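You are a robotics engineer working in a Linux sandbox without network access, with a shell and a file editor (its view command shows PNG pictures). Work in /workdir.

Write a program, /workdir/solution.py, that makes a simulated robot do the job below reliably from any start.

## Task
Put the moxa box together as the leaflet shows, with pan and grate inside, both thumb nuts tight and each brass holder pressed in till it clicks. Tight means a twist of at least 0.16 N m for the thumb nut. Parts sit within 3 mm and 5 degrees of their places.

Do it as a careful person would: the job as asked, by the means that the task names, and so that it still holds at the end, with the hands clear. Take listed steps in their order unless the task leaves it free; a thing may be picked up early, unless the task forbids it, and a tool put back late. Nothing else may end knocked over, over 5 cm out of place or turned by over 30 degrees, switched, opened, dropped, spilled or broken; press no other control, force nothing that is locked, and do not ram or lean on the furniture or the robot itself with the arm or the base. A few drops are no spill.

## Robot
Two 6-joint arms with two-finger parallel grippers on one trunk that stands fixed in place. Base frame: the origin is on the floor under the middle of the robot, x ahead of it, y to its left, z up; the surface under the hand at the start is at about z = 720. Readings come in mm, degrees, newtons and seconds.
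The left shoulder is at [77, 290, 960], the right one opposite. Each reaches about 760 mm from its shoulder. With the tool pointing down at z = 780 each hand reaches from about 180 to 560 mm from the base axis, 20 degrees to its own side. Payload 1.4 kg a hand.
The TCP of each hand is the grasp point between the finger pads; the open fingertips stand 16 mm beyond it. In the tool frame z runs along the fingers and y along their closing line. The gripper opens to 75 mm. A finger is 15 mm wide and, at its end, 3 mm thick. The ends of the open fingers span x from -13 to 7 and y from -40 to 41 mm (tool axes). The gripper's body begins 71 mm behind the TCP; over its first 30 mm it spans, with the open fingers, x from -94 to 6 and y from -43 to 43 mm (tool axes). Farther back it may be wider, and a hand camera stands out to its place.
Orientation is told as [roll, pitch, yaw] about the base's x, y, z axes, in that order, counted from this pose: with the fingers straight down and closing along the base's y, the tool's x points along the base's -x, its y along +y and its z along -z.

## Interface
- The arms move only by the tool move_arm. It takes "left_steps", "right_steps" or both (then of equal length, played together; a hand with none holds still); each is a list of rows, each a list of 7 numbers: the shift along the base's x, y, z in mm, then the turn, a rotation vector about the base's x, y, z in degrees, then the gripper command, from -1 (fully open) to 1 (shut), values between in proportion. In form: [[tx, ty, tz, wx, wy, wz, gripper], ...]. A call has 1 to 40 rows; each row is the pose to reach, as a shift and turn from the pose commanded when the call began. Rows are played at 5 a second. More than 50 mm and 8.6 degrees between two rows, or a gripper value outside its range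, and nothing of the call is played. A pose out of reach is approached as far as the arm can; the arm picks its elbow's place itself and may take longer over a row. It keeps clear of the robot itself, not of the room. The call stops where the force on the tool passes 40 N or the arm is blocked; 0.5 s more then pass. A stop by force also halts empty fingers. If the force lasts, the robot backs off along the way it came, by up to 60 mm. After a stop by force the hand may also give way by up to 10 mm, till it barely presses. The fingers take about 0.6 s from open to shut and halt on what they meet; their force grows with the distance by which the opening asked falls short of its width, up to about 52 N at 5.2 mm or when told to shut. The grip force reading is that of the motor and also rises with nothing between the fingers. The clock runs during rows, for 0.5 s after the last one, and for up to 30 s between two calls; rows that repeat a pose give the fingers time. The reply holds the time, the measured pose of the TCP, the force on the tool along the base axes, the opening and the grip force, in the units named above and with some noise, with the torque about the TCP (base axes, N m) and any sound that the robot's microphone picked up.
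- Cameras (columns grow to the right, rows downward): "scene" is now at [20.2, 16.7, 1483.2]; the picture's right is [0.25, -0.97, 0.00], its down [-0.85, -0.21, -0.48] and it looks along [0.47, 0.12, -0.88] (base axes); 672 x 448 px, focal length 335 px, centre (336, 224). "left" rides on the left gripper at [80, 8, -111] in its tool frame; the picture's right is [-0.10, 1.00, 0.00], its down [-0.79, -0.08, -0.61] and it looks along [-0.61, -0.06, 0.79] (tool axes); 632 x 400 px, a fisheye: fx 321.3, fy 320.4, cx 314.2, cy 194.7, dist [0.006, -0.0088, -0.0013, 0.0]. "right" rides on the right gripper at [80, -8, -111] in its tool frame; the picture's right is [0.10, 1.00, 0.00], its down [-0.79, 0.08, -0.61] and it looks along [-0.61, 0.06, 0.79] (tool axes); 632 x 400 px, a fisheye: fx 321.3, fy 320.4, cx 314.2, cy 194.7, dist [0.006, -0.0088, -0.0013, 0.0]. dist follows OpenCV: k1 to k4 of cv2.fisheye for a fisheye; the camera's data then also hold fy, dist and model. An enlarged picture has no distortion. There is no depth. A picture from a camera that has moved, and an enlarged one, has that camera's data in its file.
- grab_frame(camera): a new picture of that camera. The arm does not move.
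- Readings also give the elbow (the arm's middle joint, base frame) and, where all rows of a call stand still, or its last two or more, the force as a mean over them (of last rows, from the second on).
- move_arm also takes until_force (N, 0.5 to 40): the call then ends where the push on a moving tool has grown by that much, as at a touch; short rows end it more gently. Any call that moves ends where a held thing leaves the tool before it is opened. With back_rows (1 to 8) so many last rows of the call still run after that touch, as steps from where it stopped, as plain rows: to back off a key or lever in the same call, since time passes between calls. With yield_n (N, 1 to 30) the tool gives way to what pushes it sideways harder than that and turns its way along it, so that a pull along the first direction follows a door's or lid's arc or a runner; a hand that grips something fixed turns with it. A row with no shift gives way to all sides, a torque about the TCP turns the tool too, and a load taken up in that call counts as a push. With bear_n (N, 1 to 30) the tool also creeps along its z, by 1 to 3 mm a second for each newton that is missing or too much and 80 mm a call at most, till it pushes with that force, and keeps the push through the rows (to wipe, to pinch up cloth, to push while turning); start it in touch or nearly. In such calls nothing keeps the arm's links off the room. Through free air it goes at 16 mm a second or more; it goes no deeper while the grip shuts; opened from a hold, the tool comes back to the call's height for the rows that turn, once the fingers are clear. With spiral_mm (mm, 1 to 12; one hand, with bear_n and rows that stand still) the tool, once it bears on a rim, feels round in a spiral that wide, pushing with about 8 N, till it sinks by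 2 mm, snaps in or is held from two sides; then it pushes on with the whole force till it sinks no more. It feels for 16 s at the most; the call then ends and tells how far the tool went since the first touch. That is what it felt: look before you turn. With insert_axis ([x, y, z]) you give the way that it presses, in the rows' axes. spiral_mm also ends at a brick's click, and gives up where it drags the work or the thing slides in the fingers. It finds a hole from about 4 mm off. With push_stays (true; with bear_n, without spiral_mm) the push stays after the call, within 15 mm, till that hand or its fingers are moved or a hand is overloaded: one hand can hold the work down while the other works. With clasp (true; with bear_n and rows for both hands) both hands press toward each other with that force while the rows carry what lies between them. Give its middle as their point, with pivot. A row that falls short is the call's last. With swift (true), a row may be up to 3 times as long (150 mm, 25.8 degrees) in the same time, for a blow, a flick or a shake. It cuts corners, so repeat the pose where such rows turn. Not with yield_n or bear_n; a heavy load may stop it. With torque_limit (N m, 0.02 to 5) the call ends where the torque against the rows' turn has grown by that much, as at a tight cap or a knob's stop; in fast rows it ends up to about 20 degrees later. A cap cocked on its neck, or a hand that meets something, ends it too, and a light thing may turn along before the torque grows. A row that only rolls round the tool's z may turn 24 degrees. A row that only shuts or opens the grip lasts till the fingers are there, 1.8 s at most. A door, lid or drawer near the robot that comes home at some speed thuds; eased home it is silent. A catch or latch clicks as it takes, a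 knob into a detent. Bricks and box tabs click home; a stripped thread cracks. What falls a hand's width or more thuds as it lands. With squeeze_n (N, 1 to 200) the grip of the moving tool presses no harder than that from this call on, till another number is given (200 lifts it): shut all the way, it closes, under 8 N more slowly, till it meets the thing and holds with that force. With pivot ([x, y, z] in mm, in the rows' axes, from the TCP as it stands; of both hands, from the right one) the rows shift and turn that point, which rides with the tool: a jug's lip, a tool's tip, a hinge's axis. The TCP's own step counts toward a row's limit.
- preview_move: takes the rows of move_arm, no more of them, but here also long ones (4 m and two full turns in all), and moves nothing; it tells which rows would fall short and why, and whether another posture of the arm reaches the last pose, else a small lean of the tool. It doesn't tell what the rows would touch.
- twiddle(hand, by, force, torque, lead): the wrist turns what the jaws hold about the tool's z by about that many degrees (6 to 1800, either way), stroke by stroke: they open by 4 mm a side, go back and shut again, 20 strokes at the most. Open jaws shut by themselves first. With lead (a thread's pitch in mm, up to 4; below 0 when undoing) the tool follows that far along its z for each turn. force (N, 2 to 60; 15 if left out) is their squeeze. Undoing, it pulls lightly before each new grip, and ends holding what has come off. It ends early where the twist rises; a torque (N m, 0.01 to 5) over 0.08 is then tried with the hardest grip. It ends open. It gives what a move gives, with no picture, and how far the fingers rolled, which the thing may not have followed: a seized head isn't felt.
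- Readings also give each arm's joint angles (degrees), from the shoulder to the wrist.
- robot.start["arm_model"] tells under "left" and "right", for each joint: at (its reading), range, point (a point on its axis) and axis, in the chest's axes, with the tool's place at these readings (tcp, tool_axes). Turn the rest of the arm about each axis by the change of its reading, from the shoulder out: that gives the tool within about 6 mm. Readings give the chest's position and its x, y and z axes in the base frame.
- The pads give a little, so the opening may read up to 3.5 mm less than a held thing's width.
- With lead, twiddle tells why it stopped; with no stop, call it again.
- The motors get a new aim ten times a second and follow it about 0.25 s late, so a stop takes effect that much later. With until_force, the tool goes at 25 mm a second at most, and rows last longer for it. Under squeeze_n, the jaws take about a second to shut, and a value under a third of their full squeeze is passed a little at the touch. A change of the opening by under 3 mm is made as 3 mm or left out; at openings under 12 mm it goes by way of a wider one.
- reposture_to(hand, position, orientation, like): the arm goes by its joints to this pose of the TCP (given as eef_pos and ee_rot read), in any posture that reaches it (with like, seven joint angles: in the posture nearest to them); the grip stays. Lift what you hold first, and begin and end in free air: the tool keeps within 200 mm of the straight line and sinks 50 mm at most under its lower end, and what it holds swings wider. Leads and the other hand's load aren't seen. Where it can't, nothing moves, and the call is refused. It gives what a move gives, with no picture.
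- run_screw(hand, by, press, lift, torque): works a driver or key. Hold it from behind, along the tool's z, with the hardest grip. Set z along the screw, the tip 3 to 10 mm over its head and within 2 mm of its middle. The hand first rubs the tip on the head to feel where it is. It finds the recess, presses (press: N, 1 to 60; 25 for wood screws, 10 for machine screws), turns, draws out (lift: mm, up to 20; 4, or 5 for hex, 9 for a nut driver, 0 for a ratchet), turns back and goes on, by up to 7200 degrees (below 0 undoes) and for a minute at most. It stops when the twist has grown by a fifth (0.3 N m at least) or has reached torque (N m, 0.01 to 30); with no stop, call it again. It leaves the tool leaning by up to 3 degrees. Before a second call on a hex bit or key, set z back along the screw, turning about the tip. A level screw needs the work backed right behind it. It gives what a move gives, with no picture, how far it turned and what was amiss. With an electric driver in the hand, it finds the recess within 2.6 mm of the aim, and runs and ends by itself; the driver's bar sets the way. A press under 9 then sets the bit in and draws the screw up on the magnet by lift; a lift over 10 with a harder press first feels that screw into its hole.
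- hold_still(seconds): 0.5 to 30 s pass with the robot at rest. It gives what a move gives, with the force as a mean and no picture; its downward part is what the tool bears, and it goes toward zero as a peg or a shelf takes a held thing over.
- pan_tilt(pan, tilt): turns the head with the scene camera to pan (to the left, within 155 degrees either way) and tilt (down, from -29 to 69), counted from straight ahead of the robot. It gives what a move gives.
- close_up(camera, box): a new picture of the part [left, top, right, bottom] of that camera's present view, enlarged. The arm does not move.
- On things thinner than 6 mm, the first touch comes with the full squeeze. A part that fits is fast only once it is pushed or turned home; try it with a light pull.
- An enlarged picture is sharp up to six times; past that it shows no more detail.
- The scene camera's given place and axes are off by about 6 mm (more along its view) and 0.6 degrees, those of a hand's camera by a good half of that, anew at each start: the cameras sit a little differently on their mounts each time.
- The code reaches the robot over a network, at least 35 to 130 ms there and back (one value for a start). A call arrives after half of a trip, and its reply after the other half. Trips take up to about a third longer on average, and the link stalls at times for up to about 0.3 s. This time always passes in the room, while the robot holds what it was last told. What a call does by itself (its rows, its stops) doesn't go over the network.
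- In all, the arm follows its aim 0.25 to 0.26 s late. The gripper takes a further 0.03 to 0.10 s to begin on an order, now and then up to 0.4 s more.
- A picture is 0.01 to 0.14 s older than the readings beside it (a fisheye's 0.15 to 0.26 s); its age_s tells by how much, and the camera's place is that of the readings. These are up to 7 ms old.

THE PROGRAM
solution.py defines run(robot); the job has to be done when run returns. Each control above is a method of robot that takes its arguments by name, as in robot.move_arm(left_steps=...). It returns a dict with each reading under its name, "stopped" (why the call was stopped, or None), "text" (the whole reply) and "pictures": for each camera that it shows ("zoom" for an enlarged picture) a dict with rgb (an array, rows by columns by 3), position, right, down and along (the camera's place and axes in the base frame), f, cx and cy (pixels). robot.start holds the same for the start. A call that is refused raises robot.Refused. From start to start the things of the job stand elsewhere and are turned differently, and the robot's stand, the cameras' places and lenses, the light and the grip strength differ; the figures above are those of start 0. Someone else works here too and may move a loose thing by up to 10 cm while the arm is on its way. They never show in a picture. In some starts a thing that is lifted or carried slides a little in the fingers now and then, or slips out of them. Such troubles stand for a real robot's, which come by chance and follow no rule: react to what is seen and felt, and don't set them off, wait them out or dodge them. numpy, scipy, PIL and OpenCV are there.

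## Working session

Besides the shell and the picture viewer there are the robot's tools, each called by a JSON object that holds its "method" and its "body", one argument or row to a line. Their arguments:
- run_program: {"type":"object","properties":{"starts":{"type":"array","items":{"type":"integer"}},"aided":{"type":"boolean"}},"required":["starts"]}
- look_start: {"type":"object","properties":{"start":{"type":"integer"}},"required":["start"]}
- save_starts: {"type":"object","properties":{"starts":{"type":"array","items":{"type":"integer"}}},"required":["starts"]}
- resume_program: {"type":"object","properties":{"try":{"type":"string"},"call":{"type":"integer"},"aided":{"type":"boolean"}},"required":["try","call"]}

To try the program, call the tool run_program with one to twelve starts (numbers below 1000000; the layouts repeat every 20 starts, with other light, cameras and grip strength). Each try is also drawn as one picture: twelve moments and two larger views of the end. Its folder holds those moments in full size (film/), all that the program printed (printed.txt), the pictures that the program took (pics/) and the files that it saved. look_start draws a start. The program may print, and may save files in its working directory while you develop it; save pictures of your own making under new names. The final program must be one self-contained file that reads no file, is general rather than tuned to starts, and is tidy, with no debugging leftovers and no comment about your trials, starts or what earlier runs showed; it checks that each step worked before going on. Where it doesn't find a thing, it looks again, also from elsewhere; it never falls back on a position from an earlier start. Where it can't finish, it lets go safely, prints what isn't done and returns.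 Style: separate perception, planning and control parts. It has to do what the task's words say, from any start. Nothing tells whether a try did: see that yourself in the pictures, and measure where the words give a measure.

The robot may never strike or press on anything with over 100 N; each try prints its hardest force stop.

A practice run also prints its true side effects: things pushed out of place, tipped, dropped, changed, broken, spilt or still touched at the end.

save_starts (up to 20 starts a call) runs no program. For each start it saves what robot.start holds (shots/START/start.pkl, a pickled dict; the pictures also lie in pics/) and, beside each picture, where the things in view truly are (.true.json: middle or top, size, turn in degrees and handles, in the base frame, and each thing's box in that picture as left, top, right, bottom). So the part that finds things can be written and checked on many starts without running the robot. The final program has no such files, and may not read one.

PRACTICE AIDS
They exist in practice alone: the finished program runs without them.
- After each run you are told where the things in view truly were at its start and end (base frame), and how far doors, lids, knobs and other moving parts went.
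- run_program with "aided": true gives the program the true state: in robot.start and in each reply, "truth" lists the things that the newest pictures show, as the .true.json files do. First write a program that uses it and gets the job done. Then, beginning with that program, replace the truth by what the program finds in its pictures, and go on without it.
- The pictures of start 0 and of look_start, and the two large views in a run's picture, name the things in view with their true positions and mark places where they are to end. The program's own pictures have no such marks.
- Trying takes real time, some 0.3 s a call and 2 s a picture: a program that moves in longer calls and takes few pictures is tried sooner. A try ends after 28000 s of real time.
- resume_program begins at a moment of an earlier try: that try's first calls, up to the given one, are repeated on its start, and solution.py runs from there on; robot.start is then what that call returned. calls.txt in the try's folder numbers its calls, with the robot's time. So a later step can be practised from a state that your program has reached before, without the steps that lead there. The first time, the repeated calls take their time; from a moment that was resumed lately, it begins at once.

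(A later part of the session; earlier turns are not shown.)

View /workdir/v/m.png

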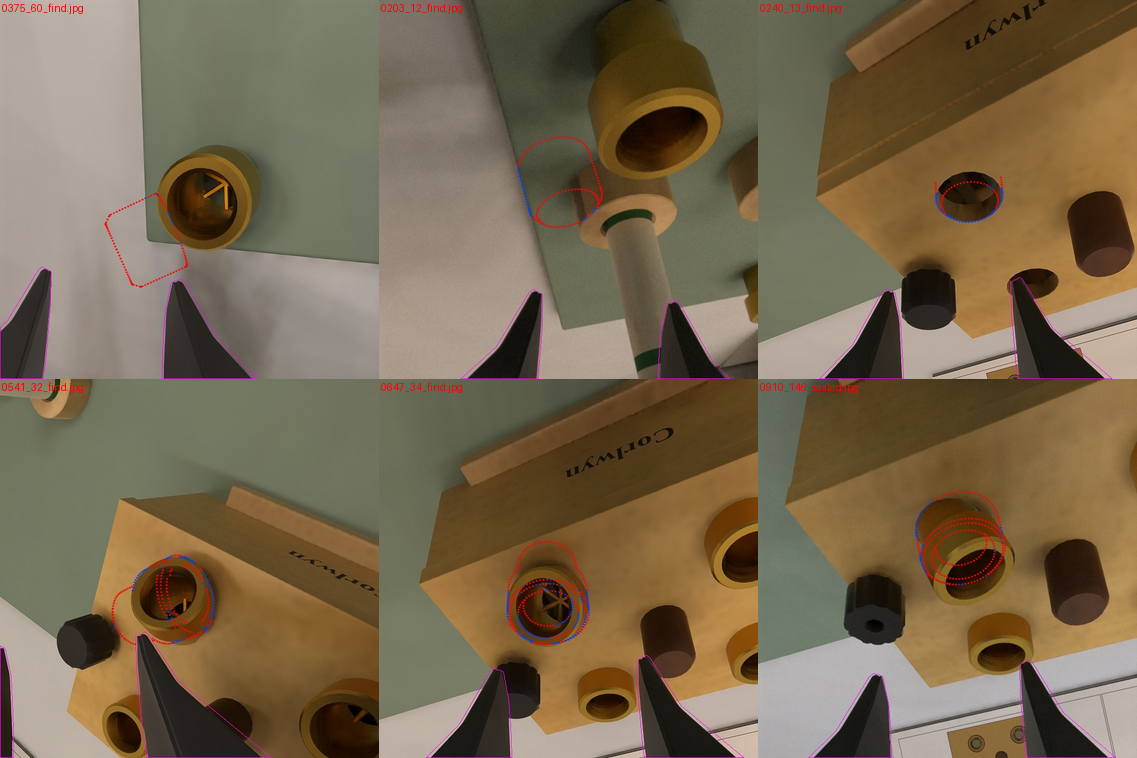

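```bash
cd /workdir && wc -l src/*.py && cat src/00_head.py src/10_geometry.py src/20_kit.py
```

```text
    15 src/00_head.py
   344 src/10_geometry.py
   163 src/20_kit.py
   122 src/25_robot.py
   223 src/30_fit.py
   174 src/35_calibration.py
   241 src/40_survey.py
    49 src/45_inspect.py
   388 src/50_planning.py
   183 src/60_control.py
   235 src/65_skills.py
   226 src/70_job.py
  2363 total
"""Puts the moxa box together: pan, grate, lid, two thumb nuts, four brass holders, four sticks.

Lengths are in mm, forces in N and angles in radians, unless a name or comment says degrees.
The parts of this file, in order: geometry, the kit, perception, planning, control, the job.
"""
import contextlib
import functools
import itertools
from dataclasses import dataclass, replace

import cv2
import numpy as np
from scipy.optimize import linprog
from scipy.spatial.transform import Rotation


# ======================================================================================
# Geometry
# ======================================================================================

rad, deg, norm, inv = np.radians, np.degrees, np.linalg.norm, np.linalg.inv
UP = np.array([0.0, 0.0, 1.0])


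def unit(v):
    return v / np.maximum(norm(v, axis=-1, keepdims=True), 1e-9)


def rot_x(a):
    c, s = np.cos(a), np.sin(a)
    return np.array([[1, 0, 0], [0, c, -s], [0, s, c]])


def rot_y(a):
    c, s = np.cos(a), np.sin(a)
    return np.array([[c, 0, s], [0, 1, 0], [-s, 0, c]])


def rot_z(a):
    c, s = np.cos(a), np.sin(a)
    return np.array([[c, -s, 0], [s, c, 0], [0, 0, 1]])


def rot_of(vector):
    return cv2.Rodrigues(np.asarray(vector, float))[0]


def rot_vector(R):
    return Rotation.from_matrix(R).as_rotvec()


def rot_between(a, b):
    """The smallest rotation that takes the direction a to the direction b."""
    axis = np.cross(a, b)
    return rot_of(unit(axis) * np.arctan2(norm(axis), a @ b))


def angle_between(a, b):
    return np.arctan2(norm(np.cross(a, b)), a @ b)


def wrap(angle, period=2 * np.pi):
    return (angle + period / 2) % period - period / 2


def pose(R=None, at=(0, 0, 0)):
    T = np.eye(4)
    if R is not None:
        T[:3, :3] = R
    T[:3, 3] = at
    return T


def apply(T, points):
    return np.asarray(points, float) @ T[:3, :3].T + T[:3, 3]


def shifted(T, by):
    return pose(T[:3, :3], T[:3, 3] + by)


def turned(T, R, about):
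    """The pose T turned by R about a point."""
    return pose(R @ T[:3, :3], about + R @ (T[:3, 3] - about))


def moved(T, step, about):
    """The pose T after a step: a shift, and a rotation vector about a point."""
    return shifted(turned(T, rot_of(step[3:]), about), step[:3])


def step_between(A, B, about):
    """The step about a point that takes the pose A to the pose B."""
    D = B @ inv(A)
    return np.r_[apply(D, about) - about, rot_vector(D[:3, :3])]


def between(A, B, t):
    return moved(A, t * step_between(A, B, A[:3, 3]), A[:3, 3])


def heading(v):
    return np.arctan2(v[1], v[0])


def spread(length, spacing, least=1):
    """Fractions that lie evenly along a length."""
    n = max(least, int(length / spacing))
    return (np.arange(n) + 0.5) / n


def line(a, b, spacing):
    """Points along a straight edge, and its direction at each."""
    t = spread(norm(b - a), spacing)[:, None]
    return a + t * (b - a), np.tile(unit(b - a), (len(t), 1))


def stacked(groups):
    """Joins tuples of arrays, column by column."""
    return [np.concatenate(column) for column in zip(*groups)]


class Rect:
    """A rectangular outline in a plane."""

    def __init__(self, size_x, size_y, x=0.0, y=0.0):
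        self.half = np.array([size_x, size_y]) / 2
        self.centre = np.array([x, y], float)
        self.reach = norm(self.half)

    def distance(self, xy):
        d = np.abs(xy - self.centre) - self.half
        return norm(np.maximum(d, 0), axis=-1) + np.minimum(d.max(-1), 0)

    def normal(self, xy):
        p = xy - self.centre
        return np.sign(p) * np.eye(2)[(np.abs(p) - self.half).argmax(-1)]

    def span(self, origin, rays):
        """Where rays enter and leave the outline."""
        a = (self.centre - self.half - origin) / rays
        b = (self.centre + self.half - origin) / rays
        return np.minimum(a, b).max(-1), np.maximum(a, b).min(-1)

    def uprights(self, eye):
        """Where a solid with this outline shows upright edges."""
        return self.centre + self.half * np.array([[1, 1], [-1, 1], [-1, -1], [1, -1]])

    def rim(self, spacing):
        """Points along the outline, and its direction at each."""
        corners = self.uprights(None)
        return stacked(line(a, b, spacing) for a, b in zip(corners, np.roll(corners, -1, 0)))


class Disc:
    """A round outline in a plane."""

    def __init__(self, diameter, x=0.0, y=0.0):
        self.reach = diameter / 2
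        self.centre = np.array([x, y], float)

    def distance(self, xy):
        return norm(xy - self.centre, axis=-1) - self.reach

    def normal(self, xy):
        return unit(xy - self.centre)

    def span(self, origin, rays):
        p = origin - self.centre
        a, b = (rays * rays).sum(-1), rays @ p
        square = b * b - a * (p @ p - self.reach ** 2)
        root = np.sqrt(np.maximum(square, 0))
        return np.where(square > 0, (-b - root) / a, np.inf), np.where(square > 0, (-b + root) / a, -np.inf)

    def uprights(self, eye):
        to_eye = eye - self.centre
        if norm(to_eye) <= self.reach:
            return np.zeros((0, 2))
        a = heading(to_eye) + np.array([-1, 1]) * np.arccos(self.reach / norm(to_eye))
        return self.centre + self.reach * np.c_[np.cos(a), np.sin(a)]

    def rim(self, spacing):
        a = 2 * np.pi * spread(2 * np.pi * self.reach, spacing, least=10)
        return self.centre + self.reach * np.c_[np.cos(a), np.sin(a)], np.c_[-np.sin(a), np.cos(a)]


def raised(xy, z):
    return np.c_[xy, np.broadcast_to(z, len(xy))]


def slab_distance(side, z, low, high):
    """The distance from an upright solid, given the distance from its outline."""
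    end = np.maximum(low - z, z - high)
    return np.hypot(np.maximum(side, 0), np.maximum(end, 0)) + np.minimum(np.maximum(side, end), 0)


@dataclass(eq=False)
class Prism:
    """An outline drawn up from low to high, with holes right through it."""
    outline: object
    low: float
    high: float
    finish: tuple
    holes: tuple = ()
    sharp: bool = True          # whether its edges are exact enough to measure by

    def distance(self, points):
        side = self.outline.distance(points[..., :2])
        for hole in self.holes:
            side = np.maximum(side, -hole.distance(points[..., :2]))
        return slab_distance(side, points[..., 2], self.low, self.high)

    def hit(self, origin, rays):
        """How far each ray goes till it meets the solid, and the normal and finish there."""
        a, b = (self.low - origin[2]) / rays[:, 2], (self.high - origin[2]) / rays[:, 2]
        enter, leave = self.outline.span(origin[:2], rays[:, :2])
        near, far = np.maximum(np.minimum(a, b), enter), np.minimum(np.maximum(a, b), leave)
        met = np.flatnonzero((near < far) & (near > 0))
        depth, normals = np.full(len(rays), np.inf), np.zeros((len(rays), 3))
        if len(met):
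            rays, near, far, side = rays[met], near[met], far[met], near[met] == enter[met]
            facing = np.outer(-np.sign(rays[:, 2]) * ~side, UP)
            facing[side, :2] = self.outline.normal(origin[:2] + near[side, None] * rays[side, :2])
            for hole in self.holes:
                enter, leave = hole.span(origin[:2], rays[:, :2])
                inside = (enter <= near) & (near <= leave)
                near = np.where(inside, leave, near)
                facing[inside] = raised(-hole.normal(origin[:2] + near[inside, None] * rays[inside, :2]), 0)
            depth[met], normals[met] = np.where(near < far, near, np.inf), facing
        return depth, normals, np.broadcast_to(self.finish, (len(depth), 4))

    def edges(self, eye, spacing):
        """Points on all edges that may show from the eye, and the edge's direction at each."""
        for outline in (self.outline, *self.holes):
            xy, direction = outline.rim(spacing)
            yield raised(xy, self.low), raised(direction, 0)
            yield raised(xy, self.high), raised(direction, 0)
            for corner in outline.uprights(eye[:2]):
                yield line(np.r_[corner, self.low], np.r_[corner, self.high], spacing)

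    def skin(self, spacing):
        xy = self.outline.rim(spacing)[0]
        return np.vstack([raised(xy, self.low), raised(xy, self.high)])


class Lathe:
    """A turned solid. Its profile lists (radius, z, finish up to the next point): out, up and back in."""
    sharp = True

    def __init__(self, profile, x=0.0, y=0.0):
        self.corners = np.array([p[:2] for p in profile], float)
        self.finishes = np.array([p[2] for p in profile[:-1]], float)
        self.starts, self.runs = self.corners[:-1], np.diff(self.corners, axis=0)
        self.normals = unit(self.runs[:, ::-1] * [1, -1])
        self.levels = (self.normals * self.starts).sum(1)
        self.low, self.high = self.corners[:, 1].min(), self.corners[:, 1].max()
        self.outline = Disc(2 * self.corners[:, 0].max(), x, y)
        self.origin = np.array([x, y, 0.0])
        self.drums = [(max(a[0], b[0]), a[1], b[1]) for a, b in zip(self.corners, self.corners[1:]) if b[1] > a[1]]

    def distance(self, points):
        """The distance from the solid with its bore filled."""
        r = norm(points[..., :2] - self.origin[:2], axis=-1)
        return np.min([slab_distance(r - radius, points[..., 2], *ends) for radius, *ends in self.drums], axis=0)

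    def hit(self, origin, rays):
        o, (nr, nz) = origin - self.origin, self.normals.T
        rest, climb = self.levels - nz * o[2], nz * rays[:, 2:]
        a = nr ** 2 * (rays[:, :2] ** 2).sum(1, keepdims=True) - climb ** 2
        b = nr ** 2 * (rays[:, :2] @ o[:2])[:, None] + climb * rest
        root = np.sqrt(np.maximum(b * b - a * (nr ** 2 * (o[:2] @ o[:2]) - rest ** 2), 0))
        t = np.stack([-b - root, -b + root], 1) / a[:, None]
        x, y, z = (o[k] + t * rays[:, k, None, None] for k in range(3))
        dr, dz = np.hypot(x, y) - self.starts[:, 0], z - self.starts[:, 1]
        share = (dr * self.runs[:, 0] + dz * self.runs[:, 1]) / (self.runs ** 2).sum(1)
        t = np.where((np.abs(dr * nr + dz * nz) < 1e-3) & (np.abs(share - 0.5) <= 0.5) & (t > 0), t, np.inf).min(1)
        depth, face = t.min(1), t.argmin(1)
        outward = unit(o[:2] + np.minimum(depth, 1e4)[:, None] * rays[:, :2])
        return depth, np.c_[outward * nr[face, None], nz[face]], self.finishes[face]

    def edges(self, eye, spacing):
        for r, z in self.corners[self.corners[:, 0] > 0]:
            xy, direction = Disc(2 * r).rim(spacing)
            yield self.origin + raised(xy, z), raised(direction, 0)
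        eye = eye - self.origin
        for start, run, (nr, nz), level in zip(self.starts, self.runs, self.normals, self.levels):
            if abs(level - nz * eye[2]) < nr * norm(eye[:2]):
                for a in heading(eye) + np.array([-1, 1]) * np.arccos((level - nz * eye[2]) / nr / norm(eye[:2])):
                    yield line(*(self.origin + rot_z(a) @ [r, 0, z] for r, z in (start, start + run)), spacing)

    def skin(self, spacing):
        return self.origin + np.vstack([raised(Disc(2 * r).rim(spacing)[0], z) for r, low, high in self.drums
                                        for z in np.linspace(low, high, 2 + int((high - low) / spacing))])


class Shape:
    """A rigid thing made of solids; its z is up and its origin under its middle."""

    def __init__(self, name, *solids):
        self.name, self.solids = name, solids
        low, self.height = min(s.low for s in solids), max(s.high for s in solids)
        self.middle = UP * (low + self.height) / 2
        self.radius = max(norm(s.outline.centre) + s.outline.reach for s in solids)
        self.reach = np.hypot(self.radius, (self.height - low) / 2)
        self.round = all(isinstance(s, Lathe) for s in solids)
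        self.skin = np.vstack([s.skin(max(6.0, self.radius / 12)) for s in solids])


@dataclass(eq=False)
class Body:
    """A shape at a pose."""
    shape: Shape
    pose: np.ndarray

    @property
    def middle(self):
        return apply(self.pose, self.shape.middle)

    @property
    def axis(self):
        return self.pose[:3, 2]

    @property
    def tilt(self):
        return angle_between(self.axis, UP)

    @property
    def skin(self):
        return apply(self.pose, self.shape.skin)

    def at(self, T):
        return Body(self.shape, T)

    def distance(self, points):
        local = (points - self.pose[:3, 3]) @ self.pose[:3, :3]
        return np.min([s.distance(local) for s in self.shape.solids], axis=0)


def cast(bodies, eye, rays, favoured=0):
    """What unit rays from the eye meet: depth, shaded finish and the body's index (-1: nothing).

    The first few bodies may be favoured: they still show where they have sunk a little into the rest.
    """
    depth, look, index = np.full(len(rays), np.inf), np.zeros((len(rays), 4)), np.full(len(rays), -1)
    for i, body in enumerate(bodies):
        to_middle = body.middle - eye
        near = np.flatnonzero(to_middle @ to_middle - (rays @ to_middle) ** 2 < body.shape.reach ** 2)
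        if not len(near):
            continue
        R = body.pose[:3, :3]
        origin, local = (eye - body.pose[:3, 3]) @ R, rays[near] @ R + 1e-12
        for solid in body.shape.solids:
            t, normals, finishes = solid.hit(origin, local)
            t = t + 3.0 * (0 < favoured <= i)
            first = t < depth[near]
            k = near[first]
            depth[k], index[k], look[k] = t[first], i, finishes[first]
            look[k, :3] *= 0.62 + 0.38 * np.maximum(normals[first] @ R[2], -0.5)[:, None]
    return depth, look, index


# ======================================================================================
# The kit: what each thing looks like, and where it belongs
# ======================================================================================

# A finish is red, green, blue and gloss; a glossy face may look brighter or darker than its colour.
WOOD, BEECH, WALNUT = (240, 190, 108, 0), (232, 186, 132, 0), (115, 68, 48, 0)
GREEN, WHITE, BLACK, FLUTED = (148, 163, 135, 0), (232, 227, 216, 0), (60, 57, 57, 0), (34, 33, 33, 0)
PAPER, BAND, HERB = (255, 250, 228, 0), (50, 115, 70, 0), (160, 148, 95, 0)
STEEL, BRASS = (205, 201, 192, 0.7), (200, 146, 30, 0.45)

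HOLES = [(33, -40), (33, 40), (-33, 40), (-33, -40)]        # for the holders, from the box's middle; far ones first
STUDS = [(0, -79), (0, 79)]
NUT_TRAVEL, PITCH = 6.0, 1.0                                # from where a nut's thread takes, down to the lid


def peg(diameter, low, high, finish, x=0.0, y=0.0):
    return Lathe([(diameter / 2, low, finish), (diameter / 2, high, finish), (0, high, None)], x, y)


def plain(finish, *profile):
    return Lathe([(r, z, finish) for r, z in profile])


BOOTH = Shape("booth", Prism(Rect(1400, 1290), -30, 0, WHITE, sharp=False),
              Prism(Rect(20, 1290, 450, 0), -30, 900, WHITE, sharp=False),
              *[Prism(Rect(1400, 20, 0, y), -30, 900, WHITE, sharp=False) for y in (-650, 650)])
BOARD = Shape("board", Prism(Rect(320, 860), 0, 14, GREEN))
CLEATS = Shape("cleats", *[Prism(Rect(10, 144, x, 0), 0, 8, BEECH) for x in (-69.5, 69.5)],
               *[Prism(Rect(92, 10, 0, y), 0, 8, BEECH) for y in (-95.5, 95.5)])
STAND = Shape("stand", Prism(Disc(37), 0, 18, BEECH, (Disc(21),)))
BOX = Shape("box", Prism(Rect(128, 180), 0, 8, WOOD, (Rect(76, 104),)),
            Prism(Rect(128, 180), 8, 28, WOOD, (Rect(92, 120),)),
            Prism(Rect(128, 180), 28, 60, WOOD, (Rect(108, 136),)),
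            *[peg(6, 60, 82, STEEL, *xy) for xy in STUDS])
PAN = Shape("pan", Prism(Rect(90, 118), 0, 4, STEEL, (Rect(80, 108),)), Prism(Rect(80, 108), 0, 2, STEEL),
            peg(16, 2, 18, STEEL))
GRATE = Shape("grate", Prism(Rect(106, 134), 0, 4, BLACK), peg(16, 4, 18, BLACK))
LID = Shape("lid", Prism(Rect(128, 180), 0, 10, WOOD, (*[Disc(25.5, *xy) for xy in HOLES],
                                                       *[Disc(8, *xy) for xy in STUDS])), peg(22, 10, 36, WALNUT))
NUT = Shape("thumb nut", Lathe([(0, 0, BLACK), (12.4, 0, FLUTED), (12.4, 15.7, FLUTED), (10.5, 18, BLACK),
                                (0, 18, None)]))
HOLDER = Shape("brass holder", plain(BRASS, (9.5, 0), (10.5, 0), (12, 2), (12, 18), (15.5, 18), (15.5, 31),
                                     (14.5, 32), (11.5, 32), (9.5, 27), (9.5, 0)))
STICK = Shape("moxa stick", Lathe([(0, 0, HERB), (8, 0, HERB), (9.15, 1.3, PAPER), (9.15, 15.3, BAND),
                                   (9.15, 20.5, PAPER), (9.15, 69.5, BAND), (9.15, 74.7, PAPER), (9.15, 88.7, HERB),
                                   (8, 90, HERB), (0, 90, None)]))

PLATES = (PAN, GRATE, LID)
COUNTS = {PAN: 1, GRATE: 1, LID: 1, NUT: 2, HOLDER: 4, STICK: 4}
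WEIGHTS = {PAN: 0.5, GRATE: 0.9, LID: 1.5, NUT: 0.1, HOLDER: 0.7, STICK: 0.1}
SURE, CONFIRMED = 0.65, 2.0     # how well a part was seen: clearly from afar, and from close by


@dataclass(eq=False)
class Seat:
    """The place of one part: on the box, or on the part that fills another seat."""
    shape: Shape
    place: tuple
    depth: float                # how far over its place the part is when it first meets the seat
    host: "Seat" = None
    part: Body = None
    fast: bool = False          # whether a nut is tight, or a holder has clicked
    turned: float = 0.0         # how far a nut has been run down

    @property
    def done(self):
        return bool(self.part) and (self.fast or self.shape not in (NUT, HOLDER))

    @property
    def proud(self):
        """How far over its place the part is while it is only set in."""
        rest = {NUT: NUT_TRAVEL - PITCH * self.turned / (2 * np.pi), HOLDER: 1.0}.get(self.shape, 0.0)
        return 0.0 if self.fast else max(rest, 0.0)

    @property
    def hover(self):
        """How far above its place the part is held for a look at both."""
        return self.depth + (42 if self.shape is PAN else 14)


class Scene:
    """The work board with what is fixed to it, the parts that are seated, and those that lie about."""

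    def __init__(self, board_pose):
        self.pose = board_pose
        self.booth = Body(BOOTH, board_pose)
        self.board = Body(BOARD, board_pose)
        self.box = Body(BOX, board_pose @ pose(at=(80, 0, 14)))
        self.stands = [Body(STAND, board_pose @ pose(at=(-10, -205 - 63 * i, 14))) for i in range(4)]
        self.fixtures = [self.board, Body(CLEATS, self.box.pose), self.box, *self.stands]
        self.loose = {}             # each part, and how well it was seen
        self.phantoms = []          # what passed for a part from afar, but not from close by
        lid = Seat(LID, (0, 0, 60), 22)
        holders = [Seat(HOLDER, (*xy, -8), 18, lid) for xy in HOLES]
        self.seats = [Seat(PAN, (0, 0, 8), 20), Seat(GRATE, (0, 0, 28), 32), lid,
                      *[Seat(NUT, (*xy, 70), 12) for xy in STUDS], *holders,
                      *[Seat(STICK, (0, 0, 5), 27, holder) for holder in holders]]

    @property
    def seated(self):
        return [seat.part for seat in self.seats if seat.part]

    def bodies(self, *but):
        return [b for b in (self.booth, *self.fixtures, *self.seated, *self.loose) if b not in but]

    def host(self, seat):
        return seat.host.part if seat.host else self.box

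    def goal(self, seat, over=0.0):
        return Body(seat.shape, self.host(seat).pose @ pose(at=np.add(seat.place, UP * over)))

    def sits_in(self, seat, body):
        """Whether a body is where a part that was set into a seat would be."""
        goal = self.goal(seat, seat.proud)
        off = body.middle - goal.middle
        askew = body.shape in PLATES and abs(body.pose[:3, 0] @ goal.pose[:3, 1]) > np.sin(rad(5))
        upright = abs(body.axis[2]) if body.shape is STICK else body.axis[2]
        return norm(off[:2]) < 5 and abs(off[2]) < 3.5 and upright > np.cos(rad(5)) and not askew

    def put(self, seat, seen=None):
        """Notes a part as being in a seat. A lid has some play there, so it stays where it was seen."""
        seat.part = self.goal(seat, seat.proud)
        if seen and seat.shape is LID:
            seat.part = seen.at(pose(rot_z(heading(seen.pose[:, 0])), (*seen.pose[:2, 3], seat.part.pose[2, 3])))

    def adopt(self, seat):
        """Lets a loose part that was clearly seen in an empty seat fill it; returns whether there was one."""
        for body, match in self.loose.items():
            if body.shape is seat.shape and match > SURE and self.sits_in(seat, body):
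                del self.loose[body]
                self.put(seat, body)
                return True
        return False

    def all_found(self, shape):
        """Whether all parts of a kind are seated or were clearly seen."""
        return not self.missing(shape) and all(m > SURE for body, m in self.loose.items() if body.shape is shape)

    def missing(self, shape):
        return COUNTS[shape] - sum(body.shape is shape for body in self.bodies())

    def stand_of(self, body):
        """The stand that a stick is in, or None."""
        return next((stand for stand in self.stands if body.distance(stand.middle) < 0), None)

    def note(self, body, match):
        """Adds a loose part, unless all of its kind are known, or its place is taken or has deceived before."""
        deceived = sum(b.shape is body.shape and norm(b.middle - body.middle) < 15 for b in self.phantoms)
        if self.missing(body.shape) and self.has_room(body) and deceived < (3 if match > SURE else 1):
            self.loose[body] = match
        return body in self.loose

    def has_room(self, body, *but):
        return all(other.distance(body.middle) > 2 and np.mean(other.distance(body.skin) < -3) < 0.25
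                   for other in self.bodies(*but))

    def heights(self, points, *but):
        """The height of the topmost surface under or over each point."""
        eye = points.mean(0) + 1e5 * UP
        rays = unit(points - eye)
        return np.maximum(eye[2] + cast(self.bodies(*but), eye, rays)[0] * rays[:, 2], self.pose[2, 3])
```

```bash
cd /workdir && cat src/25_robot.py src/30_fit.py
```

```text
# ======================================================================================
# The robot's own shape
# ======================================================================================

DOWN = np.diag([-1.0, 1.0, -1.0])       # the tool's axes when it points straight down
OPEN = 75.0

# A finger's outline as its camera sees it: x, distance from the pad, z (tool axes).
FINGER_OUTLINE = np.array([(7, 20, -43), (7, 7.8, -14), (7, 3, 13), (6.2, 2.4, 16), (5.2, 0.3, 16), (-4.4, 0, 14),
                           (-10.4, 0, 8), (-16.6, 0, 1), (-24.6, 0.5, -8), (-40.7, 1.6, -26)])
# A finger's sections: z, the x of its back, its thickness.
FINGER_SECTIONS = [(16, -4, 3), (12, -7, 3.5), (8, -11, 4), (3, -15, 5), (-3, -20, 6), (-10, -27, 7), (-18, -34, 10),
                   (-27, -43, 14), (-37, -58, 18), (-48, -88, 23), (-60, -88, 24), (-71, -88, 24)]


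def aimed(azimuth, lean):
    """The tool's axes when it leans from straight down toward an azimuth, with its camera trailing."""
    return rot_z(azimuth) @ rot_y(-lean) @ DOWN


def finger(points, width, side):
    return (np.asarray(points, float) + [0, width / 2, 0]) * [1, side, 1]


@functools.cache
def hand_balls(width):
    """Balls that cover the hand, with a margin that grows toward the wrist: centres (tool axes) and radii."""
    rings = []
    for z, back, thickness in FINGER_SECTIONS:
        xy = Rect(7 - back, thickness, (7 + back) / 2, thickness / 2).rim(3.0 + 0.15 * (16 - z))[0]
        xy = np.vstack([xy, [(x, y) for x in (7, back) for y in (0, thickness)]])
        rings += [(finger(raised(xy, z), width, side), np.full(len(xy), 0.06 * (16 - z))) for side in (-1, 1)]
    body = [(x, y, -86, 19) for x in range(-80, -7, 18) for y in (-32, -11, 11, 32)]
    camera = [(80, 0, -111, 24), *[(x, 0, -111, 9) for x in range(10, 70, 10)]]
    wrist = [(-44, 0, z, 46) for z in (-120, -145, -170)]
    rest = np.array(body + camera + wrist, float)
    return stacked([*rings, (rest[:, :3], rest[:, 3])])


class Linkage:
    """An arm as it is drawn. Its joints: swing, shoulder, elbow, wrist pitch, wrist yaw, roll."""
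    LOW, HIGH = rad([[-148, -88, 2, -72, -88, -118], [148, 118, 165, 88, 88, 118]])
    STIFFNESS = np.array([80, 80, 80, 10, 10, 10]) * 1e3        # N mm to the radian
    OFFSET, UPPER, FORE, WRIST, HAND = 20.0, 264.0, np.array([245.0, 0, 60]), 74.0, np.array([44, 0, 166.3])
    LOWER, KINK = norm(FORE), np.arctan2(FORE[2], FORE[0])
    FLANGE = rot_y(np.pi / 2)
    DECK = Prism(Rect(344, 900), 0, 851, BLACK)

    def __init__(self, side):
        self.outward = 1 if side == "left" else -1
        self.base = np.array([60.0, 300 * self.outward, 960])
        self.foot = Prism(Disc(125, *self.base[:2]), 0, 1020, BLACK)
        self.neighbour = None
        self.keep_off((230, -350 * self.outward))

    def keep_off(self, place):
        """Notes over which place the other hand waits."""
        self.neighbour = Prism(Disc(200, *place[:2]), 1010, 1400, BLACK)

    def frames(self, q):
        """A point on each joint's axis, the axes, and the tool's pose."""
        swing = rot_z(q[0])
        shoulder = self.base + swing[:, 0] * self.OFFSET
        elbow = shoulder + swing @ rot_y(q[1])[:, 2] * self.UPPER
        wrist = elbow + swing @ rot_y(q[1] + q[2] - np.pi / 2) @ self.FORE
        pitch = swing @ rot_y(q[1] + q[2] + q[3] - np.pi / 2)
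        knuckle = wrist + pitch[:, 0] * self.WRIST
        R = pitch @ rot_z(q[4]) @ rot_x(q[5]) @ self.FLANGE
        return (np.array([self.base, shoulder, elbow, wrist, knuckle, knuckle]),
                np.array([UP, swing[:, 1], swing[:, 1], swing[:, 1], pitch[:, 2], R[:, 2]]),
                pose(R, knuckle + R @ self.HAND))

    def tool(self, q):
        return self.frames(q)[2]

    def jacobian(self, q, point):
        """The step about a point on the tool that each joint makes."""
        points, axes, _ = self.frames(q)
        return np.r_[np.cross(axes, point - points).T, axes.T]

    def loads(self, q):
        """Roughly, the torque of the arm's own weight on the shoulder, elbow and wrist joints, in N m."""
        points, axes, T = self.frames(q)
        ends = np.vstack([points[1:], T[:3, 3]])
        middles, weights = (ends[1:] + ends[:-1]) / 2, np.array([13, 10, 4, 4, 8]) * 1e-3
        moments = np.array([weights[j:] @ (middles[j:] - points[j + 1]) for j in range(4)])
        return moments[:, 0] * axes[1:5, 1] - moments[:, 1] * axes[1:5, 0]

    def solve(self, T):
        """The joints for a tool pose, or None where it is out of reach."""
        R = T[:3, :3]
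        p = T[:3, 3] - R @ self.HAND - self.base
        swing = heading(p)
        z = R[:, 2] @ rot_z(swing)
        pitch, yaw = np.arctan2(-z[2], z[0]), np.arcsin(np.clip(z[1], -1, 1))
        rolled = (rot_z(swing) @ rot_y(pitch) @ rot_z(yaw)).T @ R @ self.FLANGE.T
        out, up = np.hypot(p[0], p[1]) - self.OFFSET - self.WRIST * np.cos(pitch), p[2] + self.WRIST * np.sin(pitch)
        cosine = (out ** 2 + up ** 2 - self.UPPER ** 2 - self.LOWER ** 2) / (2 * self.UPPER * self.LOWER)
        if abs(cosine) > 1:
            return None
        bend = np.arccos(cosine)
        shoulder = np.arctan2(out, up) - np.arctan2(self.LOWER * np.sin(bend), self.UPPER + self.LOWER * cosine)
        elbow = bend + self.KINK
        return np.array([swing, shoulder, elbow, wrap(pitch - shoulder - elbow + np.pi / 2), yaw,
                         np.arctan2(rolled[2, 1], rolled[1, 1])])

    def room(self, q):
        """How far the hand is from what the robot keeps it out of: its deck, the arm's foot, the other hand."""
        centres, radii = hand_balls(OPEN)
        points = apply(self.tool(q), centres[-34:])
        return min((solid.distance(points) - radii[-34:]).min() for solid in (self.DECK, self.foot, self.neighbour))

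    def within_stops(self, q):
        return q.clip(self.LOW + rad(0.3), self.HIGH - rad(0.3))

    def slack(self, q):
        """How far the joints are from the nearest stop, or the elbow from being nearly straight."""
        if q is None:
            return -np.pi
        return min((q - self.LOW).min(), (self.HIGH - q).min(), q[2] - self.KINK - rad(14))

# ======================================================================================
# Perception: pictures, and fitting solids to their edges
# ======================================================================================

TONES = np.array([[0.2, 1.2, 0.0], [0.2, -1.2, 0.8], [0.2, 0.0, -0.8]], np.float32)   # brightness, two hues


class View:
    """A picture with its lens, and the pose (right, down, along) that its camera is taken to have."""

    def __init__(self, picture):
        self.rgb = np.asarray(picture["rgb"], np.float32)
        self.size = np.array(self.rgb.shape[1::-1])
        self.focal = np.array([picture["f"], picture.get("fy", picture["f"])], float)
        self.centre = np.array([picture["cx"], picture["cy"]]) - 0.5
        self.fisheye = picture.get("model") == "fisheye"
        self.bend = np.r_[1.0, picture["dist"]][::-1] if self.fisheye else None
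        axes = np.c_[picture["right"], picture["down"], picture["along"]]
        self.given = pose(Rotation.from_matrix(axes).as_matrix(), picture["position"])
        self.pose = self.given
        self.hidden = np.zeros(self.rgb.shape[:2], np.uint8)
        self.tones = cv2.GaussianBlur(self.rgb @ TONES, (0, 0), 0.7)

    @property
    def eye(self):
        return self.pose[:3, 3]

    def project(self, points):
        p = (np.asarray(points, float) - self.eye) @ self.pose[:3, :3]
        if not self.fisheye:
            return self.centre + self.focal * p[..., :2] / np.maximum(p[..., 2:], 1.0)
        off_axis = np.arctan2(norm(p[..., :2], axis=-1, keepdims=True), p[..., 2:]).clip(0, 1.5)
        return self.centre + self.focal * unit(p[..., :2]) * off_axis * np.polyval(self.bend, off_axis ** 2)

    def across(self, points, along):
        """The direction in the picture that is square to each edge."""
        return unit(self.project(points + 0.1 * along) - self.project(points))[:, ::-1] * [1, -1]

    def rays(self, pixels):
        p = (np.asarray(pixels, float) - self.centre) / self.focal
        if not self.fisheye:
            return unit(np.concatenate([p, np.ones_like(p[..., :1])], -1)) @ self.pose[:3, :3].T
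        bent = off_axis = norm(p, axis=-1, keepdims=True)
        for _ in range(3):
            off_axis = bent / np.polyval(self.bend, off_axis ** 2)
        return np.concatenate([unit(p) * np.sin(off_axis), np.cos(off_axis)], -1) @ self.pose[:3, :3].T

    def on_level(self, pixels, z):
        """Where the rays of these pixels meet a level plane."""
        rays = self.rays(pixels)
        return self.eye + rays * (z - self.eye[2]) / np.minimum(rays[..., 2:], -1e-3)

    def scale(self, point):
        """Pixels to a millimetre at a point."""
        return self.focal[0] / norm(point - self.eye)

    def shows(self, pixels, border=3):
        inside = np.all((pixels >= border) & (pixels < self.size - 1 - border), axis=-1)
        column, row = np.moveaxis(np.clip(np.rint(pixels), 0, self.size - 1).astype(int), -1, 0)
        return inside & (self.hidden[row, column] == 0)

    def hide(self, points):
        """Marks the outline round these points as covered by the robot."""
        pixels = self.project(points).clip(-5000, 5000).astype(np.int32)
        cv2.fillConvexPoly(self.hidden, cv2.convexHull(pixels), 1)

    def sample(self, image, pixels):
        flat = pixels.astype(np.float32).reshape(len(pixels), -1, 2)
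        values = cv2.remap(image, flat, None, cv2.INTER_LINEAR, borderMode=cv2.BORDER_REPLICATE)
        return values.reshape(*pixels.shape[:-1], *image.shape[2:])


def expected_edges(view, bodies, others, spacing=7.0):
    """The edges that some bodies should show in a view: points, directions, steps in tone, gloss, trust."""
    found = [(np.zeros((0, 3)), np.zeros((0, 3)))]
    for body in bodies:
        eye = apply(inv(body.pose), view.eye)
        step = min(spacing / view.scale(body.middle), body.shape.reach / 6)
        found += [(apply(body.pose, points), along @ body.pose[:3, :3].T) for solid in body.shape.solids
                  if solid.sharp for points, along in solid.edges(eye, step)]
    points, along = stacked(found)
    pixels, across = view.project(points), view.across(points, along)
    keep = np.flatnonzero(view.shows(pixels + 2 * across) & view.shows(pixels - 2 * across))
    if not len(keep):
        return points[keep], along[keep], np.zeros((0, 3)), np.zeros(0), np.zeros(0)
    everything = [*bodies, *others]
    depth = cast(everything, view.eye, unit(points[keep] - view.eye), len(bodies))[0]
    keep = keep[depth > norm(points[keep] - view.eye, axis=1) - 0.7]
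    beside = view.rays(np.vstack([pixels[keep] + s * across[keep] for s in (-1.3, 1.3)]))
    _, looks, index = cast(everything, view.eye, beside, len(bodies))
    looks, index = looks.reshape(2, -1, 4), index.reshape(2, -1)
    contrast, gloss = (looks[1] - looks[0])[:, :3] @ TONES, looks[..., 3].max(0)
    clear = (norm(contrast, axis=1) > 9) | ((gloss > 0) & (index[0] != index[1]))
    clear &= index.min(0) >= 0
    faint = (looks[..., 3].min(0) > 0) | (looks[..., :3].max((0, 2)) < 70) & bodies[0].shape.round
    trust = np.where(faint & (index[0] == index[1]), 0.2, 1.0)
    return points[keep[clear]], along[keep[clear]], contrast[clear], gloss[clear], trust[clear]


class Edges:
    """Expected edges, and the steps in a picture that lie within some pixels of each."""

    def __init__(self, view, search, points, along, contrast, gloss=0.0, trust=1.0):
        self.view, self.points, self.trust = view, points, trust * np.ones(len(points))
        self.pixels, self.across = view.project(points), view.across(points, along)
        self.offsets = self.strengths = np.zeros((0, 1))
        if len(points):
            self.find(contrast, gloss, search)

    def __len__(self):
        return len(self.points)

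    def find(self, contrast, gloss, search):
        """Notes, across each edge, the few steps in the picture that are most like the one expected."""
        s = np.arange(-search - 1.5, search + 1.6, 0.5)
        path = self.pixels[:, None] + s[:, None] * self.across[:, None]
        along = self.across[:, None, ::-1] * [-1, 1]
        tones = sum(self.view.sample(self.view.tones, path + t * along) for t in (-1.2, 0, 1.2)) / 3
        steps, s = tones[:, 4:] - tones[:, :-4], s[2:-2]
        size = norm(steps, axis=2)
        likeness = np.einsum("nsk,nk->ns", steps, unit(contrast)) / np.maximum(size, 1e-6)
        likeness = np.maximum(likeness, np.reshape(gloss, (-1, 1)))
        before, here, after = size[:, :-2], size[:, 1:-1], size[:, 2:]
        peak = (here >= before) & (here > after) & self.view.shows(path[:, 3:-3], 2)
        wanted = np.clip(np.minimum(0.3 * norm(contrast, axis=1, keepdims=True), 0.16 * tones[:, 3:-3, 0]), 6, 20)
        strength = peak * np.clip((here - 2) / wanted, 0, 1) ** 2 * np.clip((likeness[:, 1:-1] - 0.2) / 0.5, 0, 1)
        place = s[1:-1] + 0.25 * (after - before) / np.maximum(2 * here - before - after, 1e-6)
        best = np.argsort(-strength * (1 + here / 100), axis=1)[:, :5]
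        self.offsets = np.take_along_axis(place, best, 1).clip(-999, 999)
        self.strengths = np.take_along_axis(strength, best, 1)

    def slopes(self, about):
        """How each edge moves across itself, in pixels, with a step of its body about a point."""
        by_shift = np.stack([((self.view.project(self.points + 0.1 * e) - self.pixels) * self.across).sum(1) * 10
                             for e in np.eye(3)], 1)
        return np.c_[by_shift, np.cross(self.points - about, by_shift)]

    def pull(self, moves, blur):
        """For edges moved by so much: how far off the picture's steps lie, and how much each counts."""
        gaps = self.offsets - moves[:, None]
        weights = self.strengths * np.exp(-0.5 * (gaps / blur) ** 2)
        total = weights.sum(1)
        return (weights * gaps).sum(1) / np.maximum(total, 1e-9), self.trust * total / (total + 0.15)

    def match(self, moves, blur):
        """For edges moved by so much: how well the picture bears each out, from 0 to 1."""
        gaps = (self.offsets.T.astype(np.float32) - moves.T[..., None, :].astype(np.float32)) / blur
        return (self.strengths.T * np.exp(-0.5 * gaps ** 2)).max(-2).T


def spreads(shift, turn):
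    """The covariance of a step with these spreads, in mm and degrees, along the base's axes."""
    return np.diag(np.r_[np.ones(3) * shift, np.ones(3) * rad(turn)] ** 2)


def first_step(edge_sets, slopes, doubt, so_far, reach):
    """The best of a grid of steps along the two directions in which doubt moves the edges most."""
    root = np.linalg.cholesky(doubt)
    _, sizes, ways = np.linalg.svd(np.vstack(slopes) @ root, full_matrices=False)
    ways = (root @ ways[:2].T) / sizes[:2] * np.sqrt(sum(map(len, slopes)) / 2)
    ticks = np.linspace(-reach, reach, 2 * min(int(reach / 1.5), 10) + 1)
    steps = ways @ np.reshape(np.meshgrid(ticks, ticks), (2, -1))
    blur = max(1.3, reach / 10)
    score = sum(e.trust @ e.match(J @ steps, blur) for e, J in zip(edge_sets, slopes))
    whole = steps + so_far[:, None]
    score = score / sum(e.trust.sum() for e in edge_sets) - 0.008 * (whole * np.linalg.solve(doubt, whole)).sum(0)
    return steps[:, score.argmax()]


def solve_step(edge_sets, about, doubt, so_far, reach):
    """The step that brings edges onto their pictures, and the information that the pictures hold on it."""
    edge_sets = [e for e in edge_sets if len(e)]
    slopes = [e.slopes(about) for e in edge_sets]
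    step, prior = np.zeros(6), inv(doubt)
    if reach > 4 and sum(map(len, slopes)) > 6:
        step = first_step(edge_sets, slopes, doubt, so_far, reach)
    for width in np.geomspace(max(1.5, reach / 4), max(0.9, reach / 12), 10):
        information, gradient = np.zeros((6, 6)), np.zeros(6)
        for edges, J in zip(edge_sets, slopes):
            gaps, weights = edges.pull(J @ step, width)
            weights = weights / (0.35 * width) ** 2 / (1 + weights.sum() / 40)
            information += J.T @ (J * weights[:, None])
            gradient += J.T @ (weights * gaps)
        step += np.linalg.solve(information + prior, gradient - prior @ (step + so_far))
    return step, information


@dataclass
class Fit:
    pose: np.ndarray
    information: np.ndarray     # on a step about the point that the fit turned round
    match: float                # the share of the expected edges that the pictures show
    count: float


def mean_match(edge_sets, step, about, blur):
    count = sum(e.trust.sum() for e in edge_sets)
    return sum(e.trust @ e.match(e.slopes(about) @ step, blur) for e in edge_sets if len(e)) / max(count, 1), count


def fit_body(views, body, others, doubt, search, rounds=3):
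    """Fits a body's pose to views; doubt is the covariance of its pose, search how far to look in mm."""
    T, about = body.pose, body.middle
    scale = max(view.scale(about) for view in views)
    for reach in np.geomspace(max(search * scale, 3.0), 3.0, rounds):
        edge_sets = [Edges(view, reach, *expected_edges(view, [body.at(T)], others)) for view in views]
        step, information = solve_step(edge_sets, about, doubt, step_between(body.pose, T, about), reach)
        T = moved(T, step, about)
    return Fit(T, information, *mean_match(edge_sets, step, about, max(1.0, 0.4 * scale)))


def fit_camera(views, expected, doubt, about):
    """Fits the common pose of views to the edges that are expected in each; doubt is its covariance."""
    first = views[0].pose
    search = 3 * np.sqrt(np.trace(doubt[3:, 3:]) / 3 + np.trace(doubt[:3, :3]) / 3 / norm(about - first[:3, 3]) ** 2)
    search = min(search, 0.14) * max(view.focal[0] for view in views)
    for reach in np.geomspace(max(search, 4.0), 3.0, 2 + int(search > 8) + int(search > 25)):
        edge_sets = [Edges(view, reach, *expected(view)) for view in views]
        step, information = solve_step(edge_sets, about, doubt, step_between(views[0].pose, first, about), reach)
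        for view in views:
            view.pose = inv(moved(np.eye(4), step, about)) @ view.pose
    return Fit(views[0].pose, information, *mean_match(edge_sets, step, about, 1.0))
```

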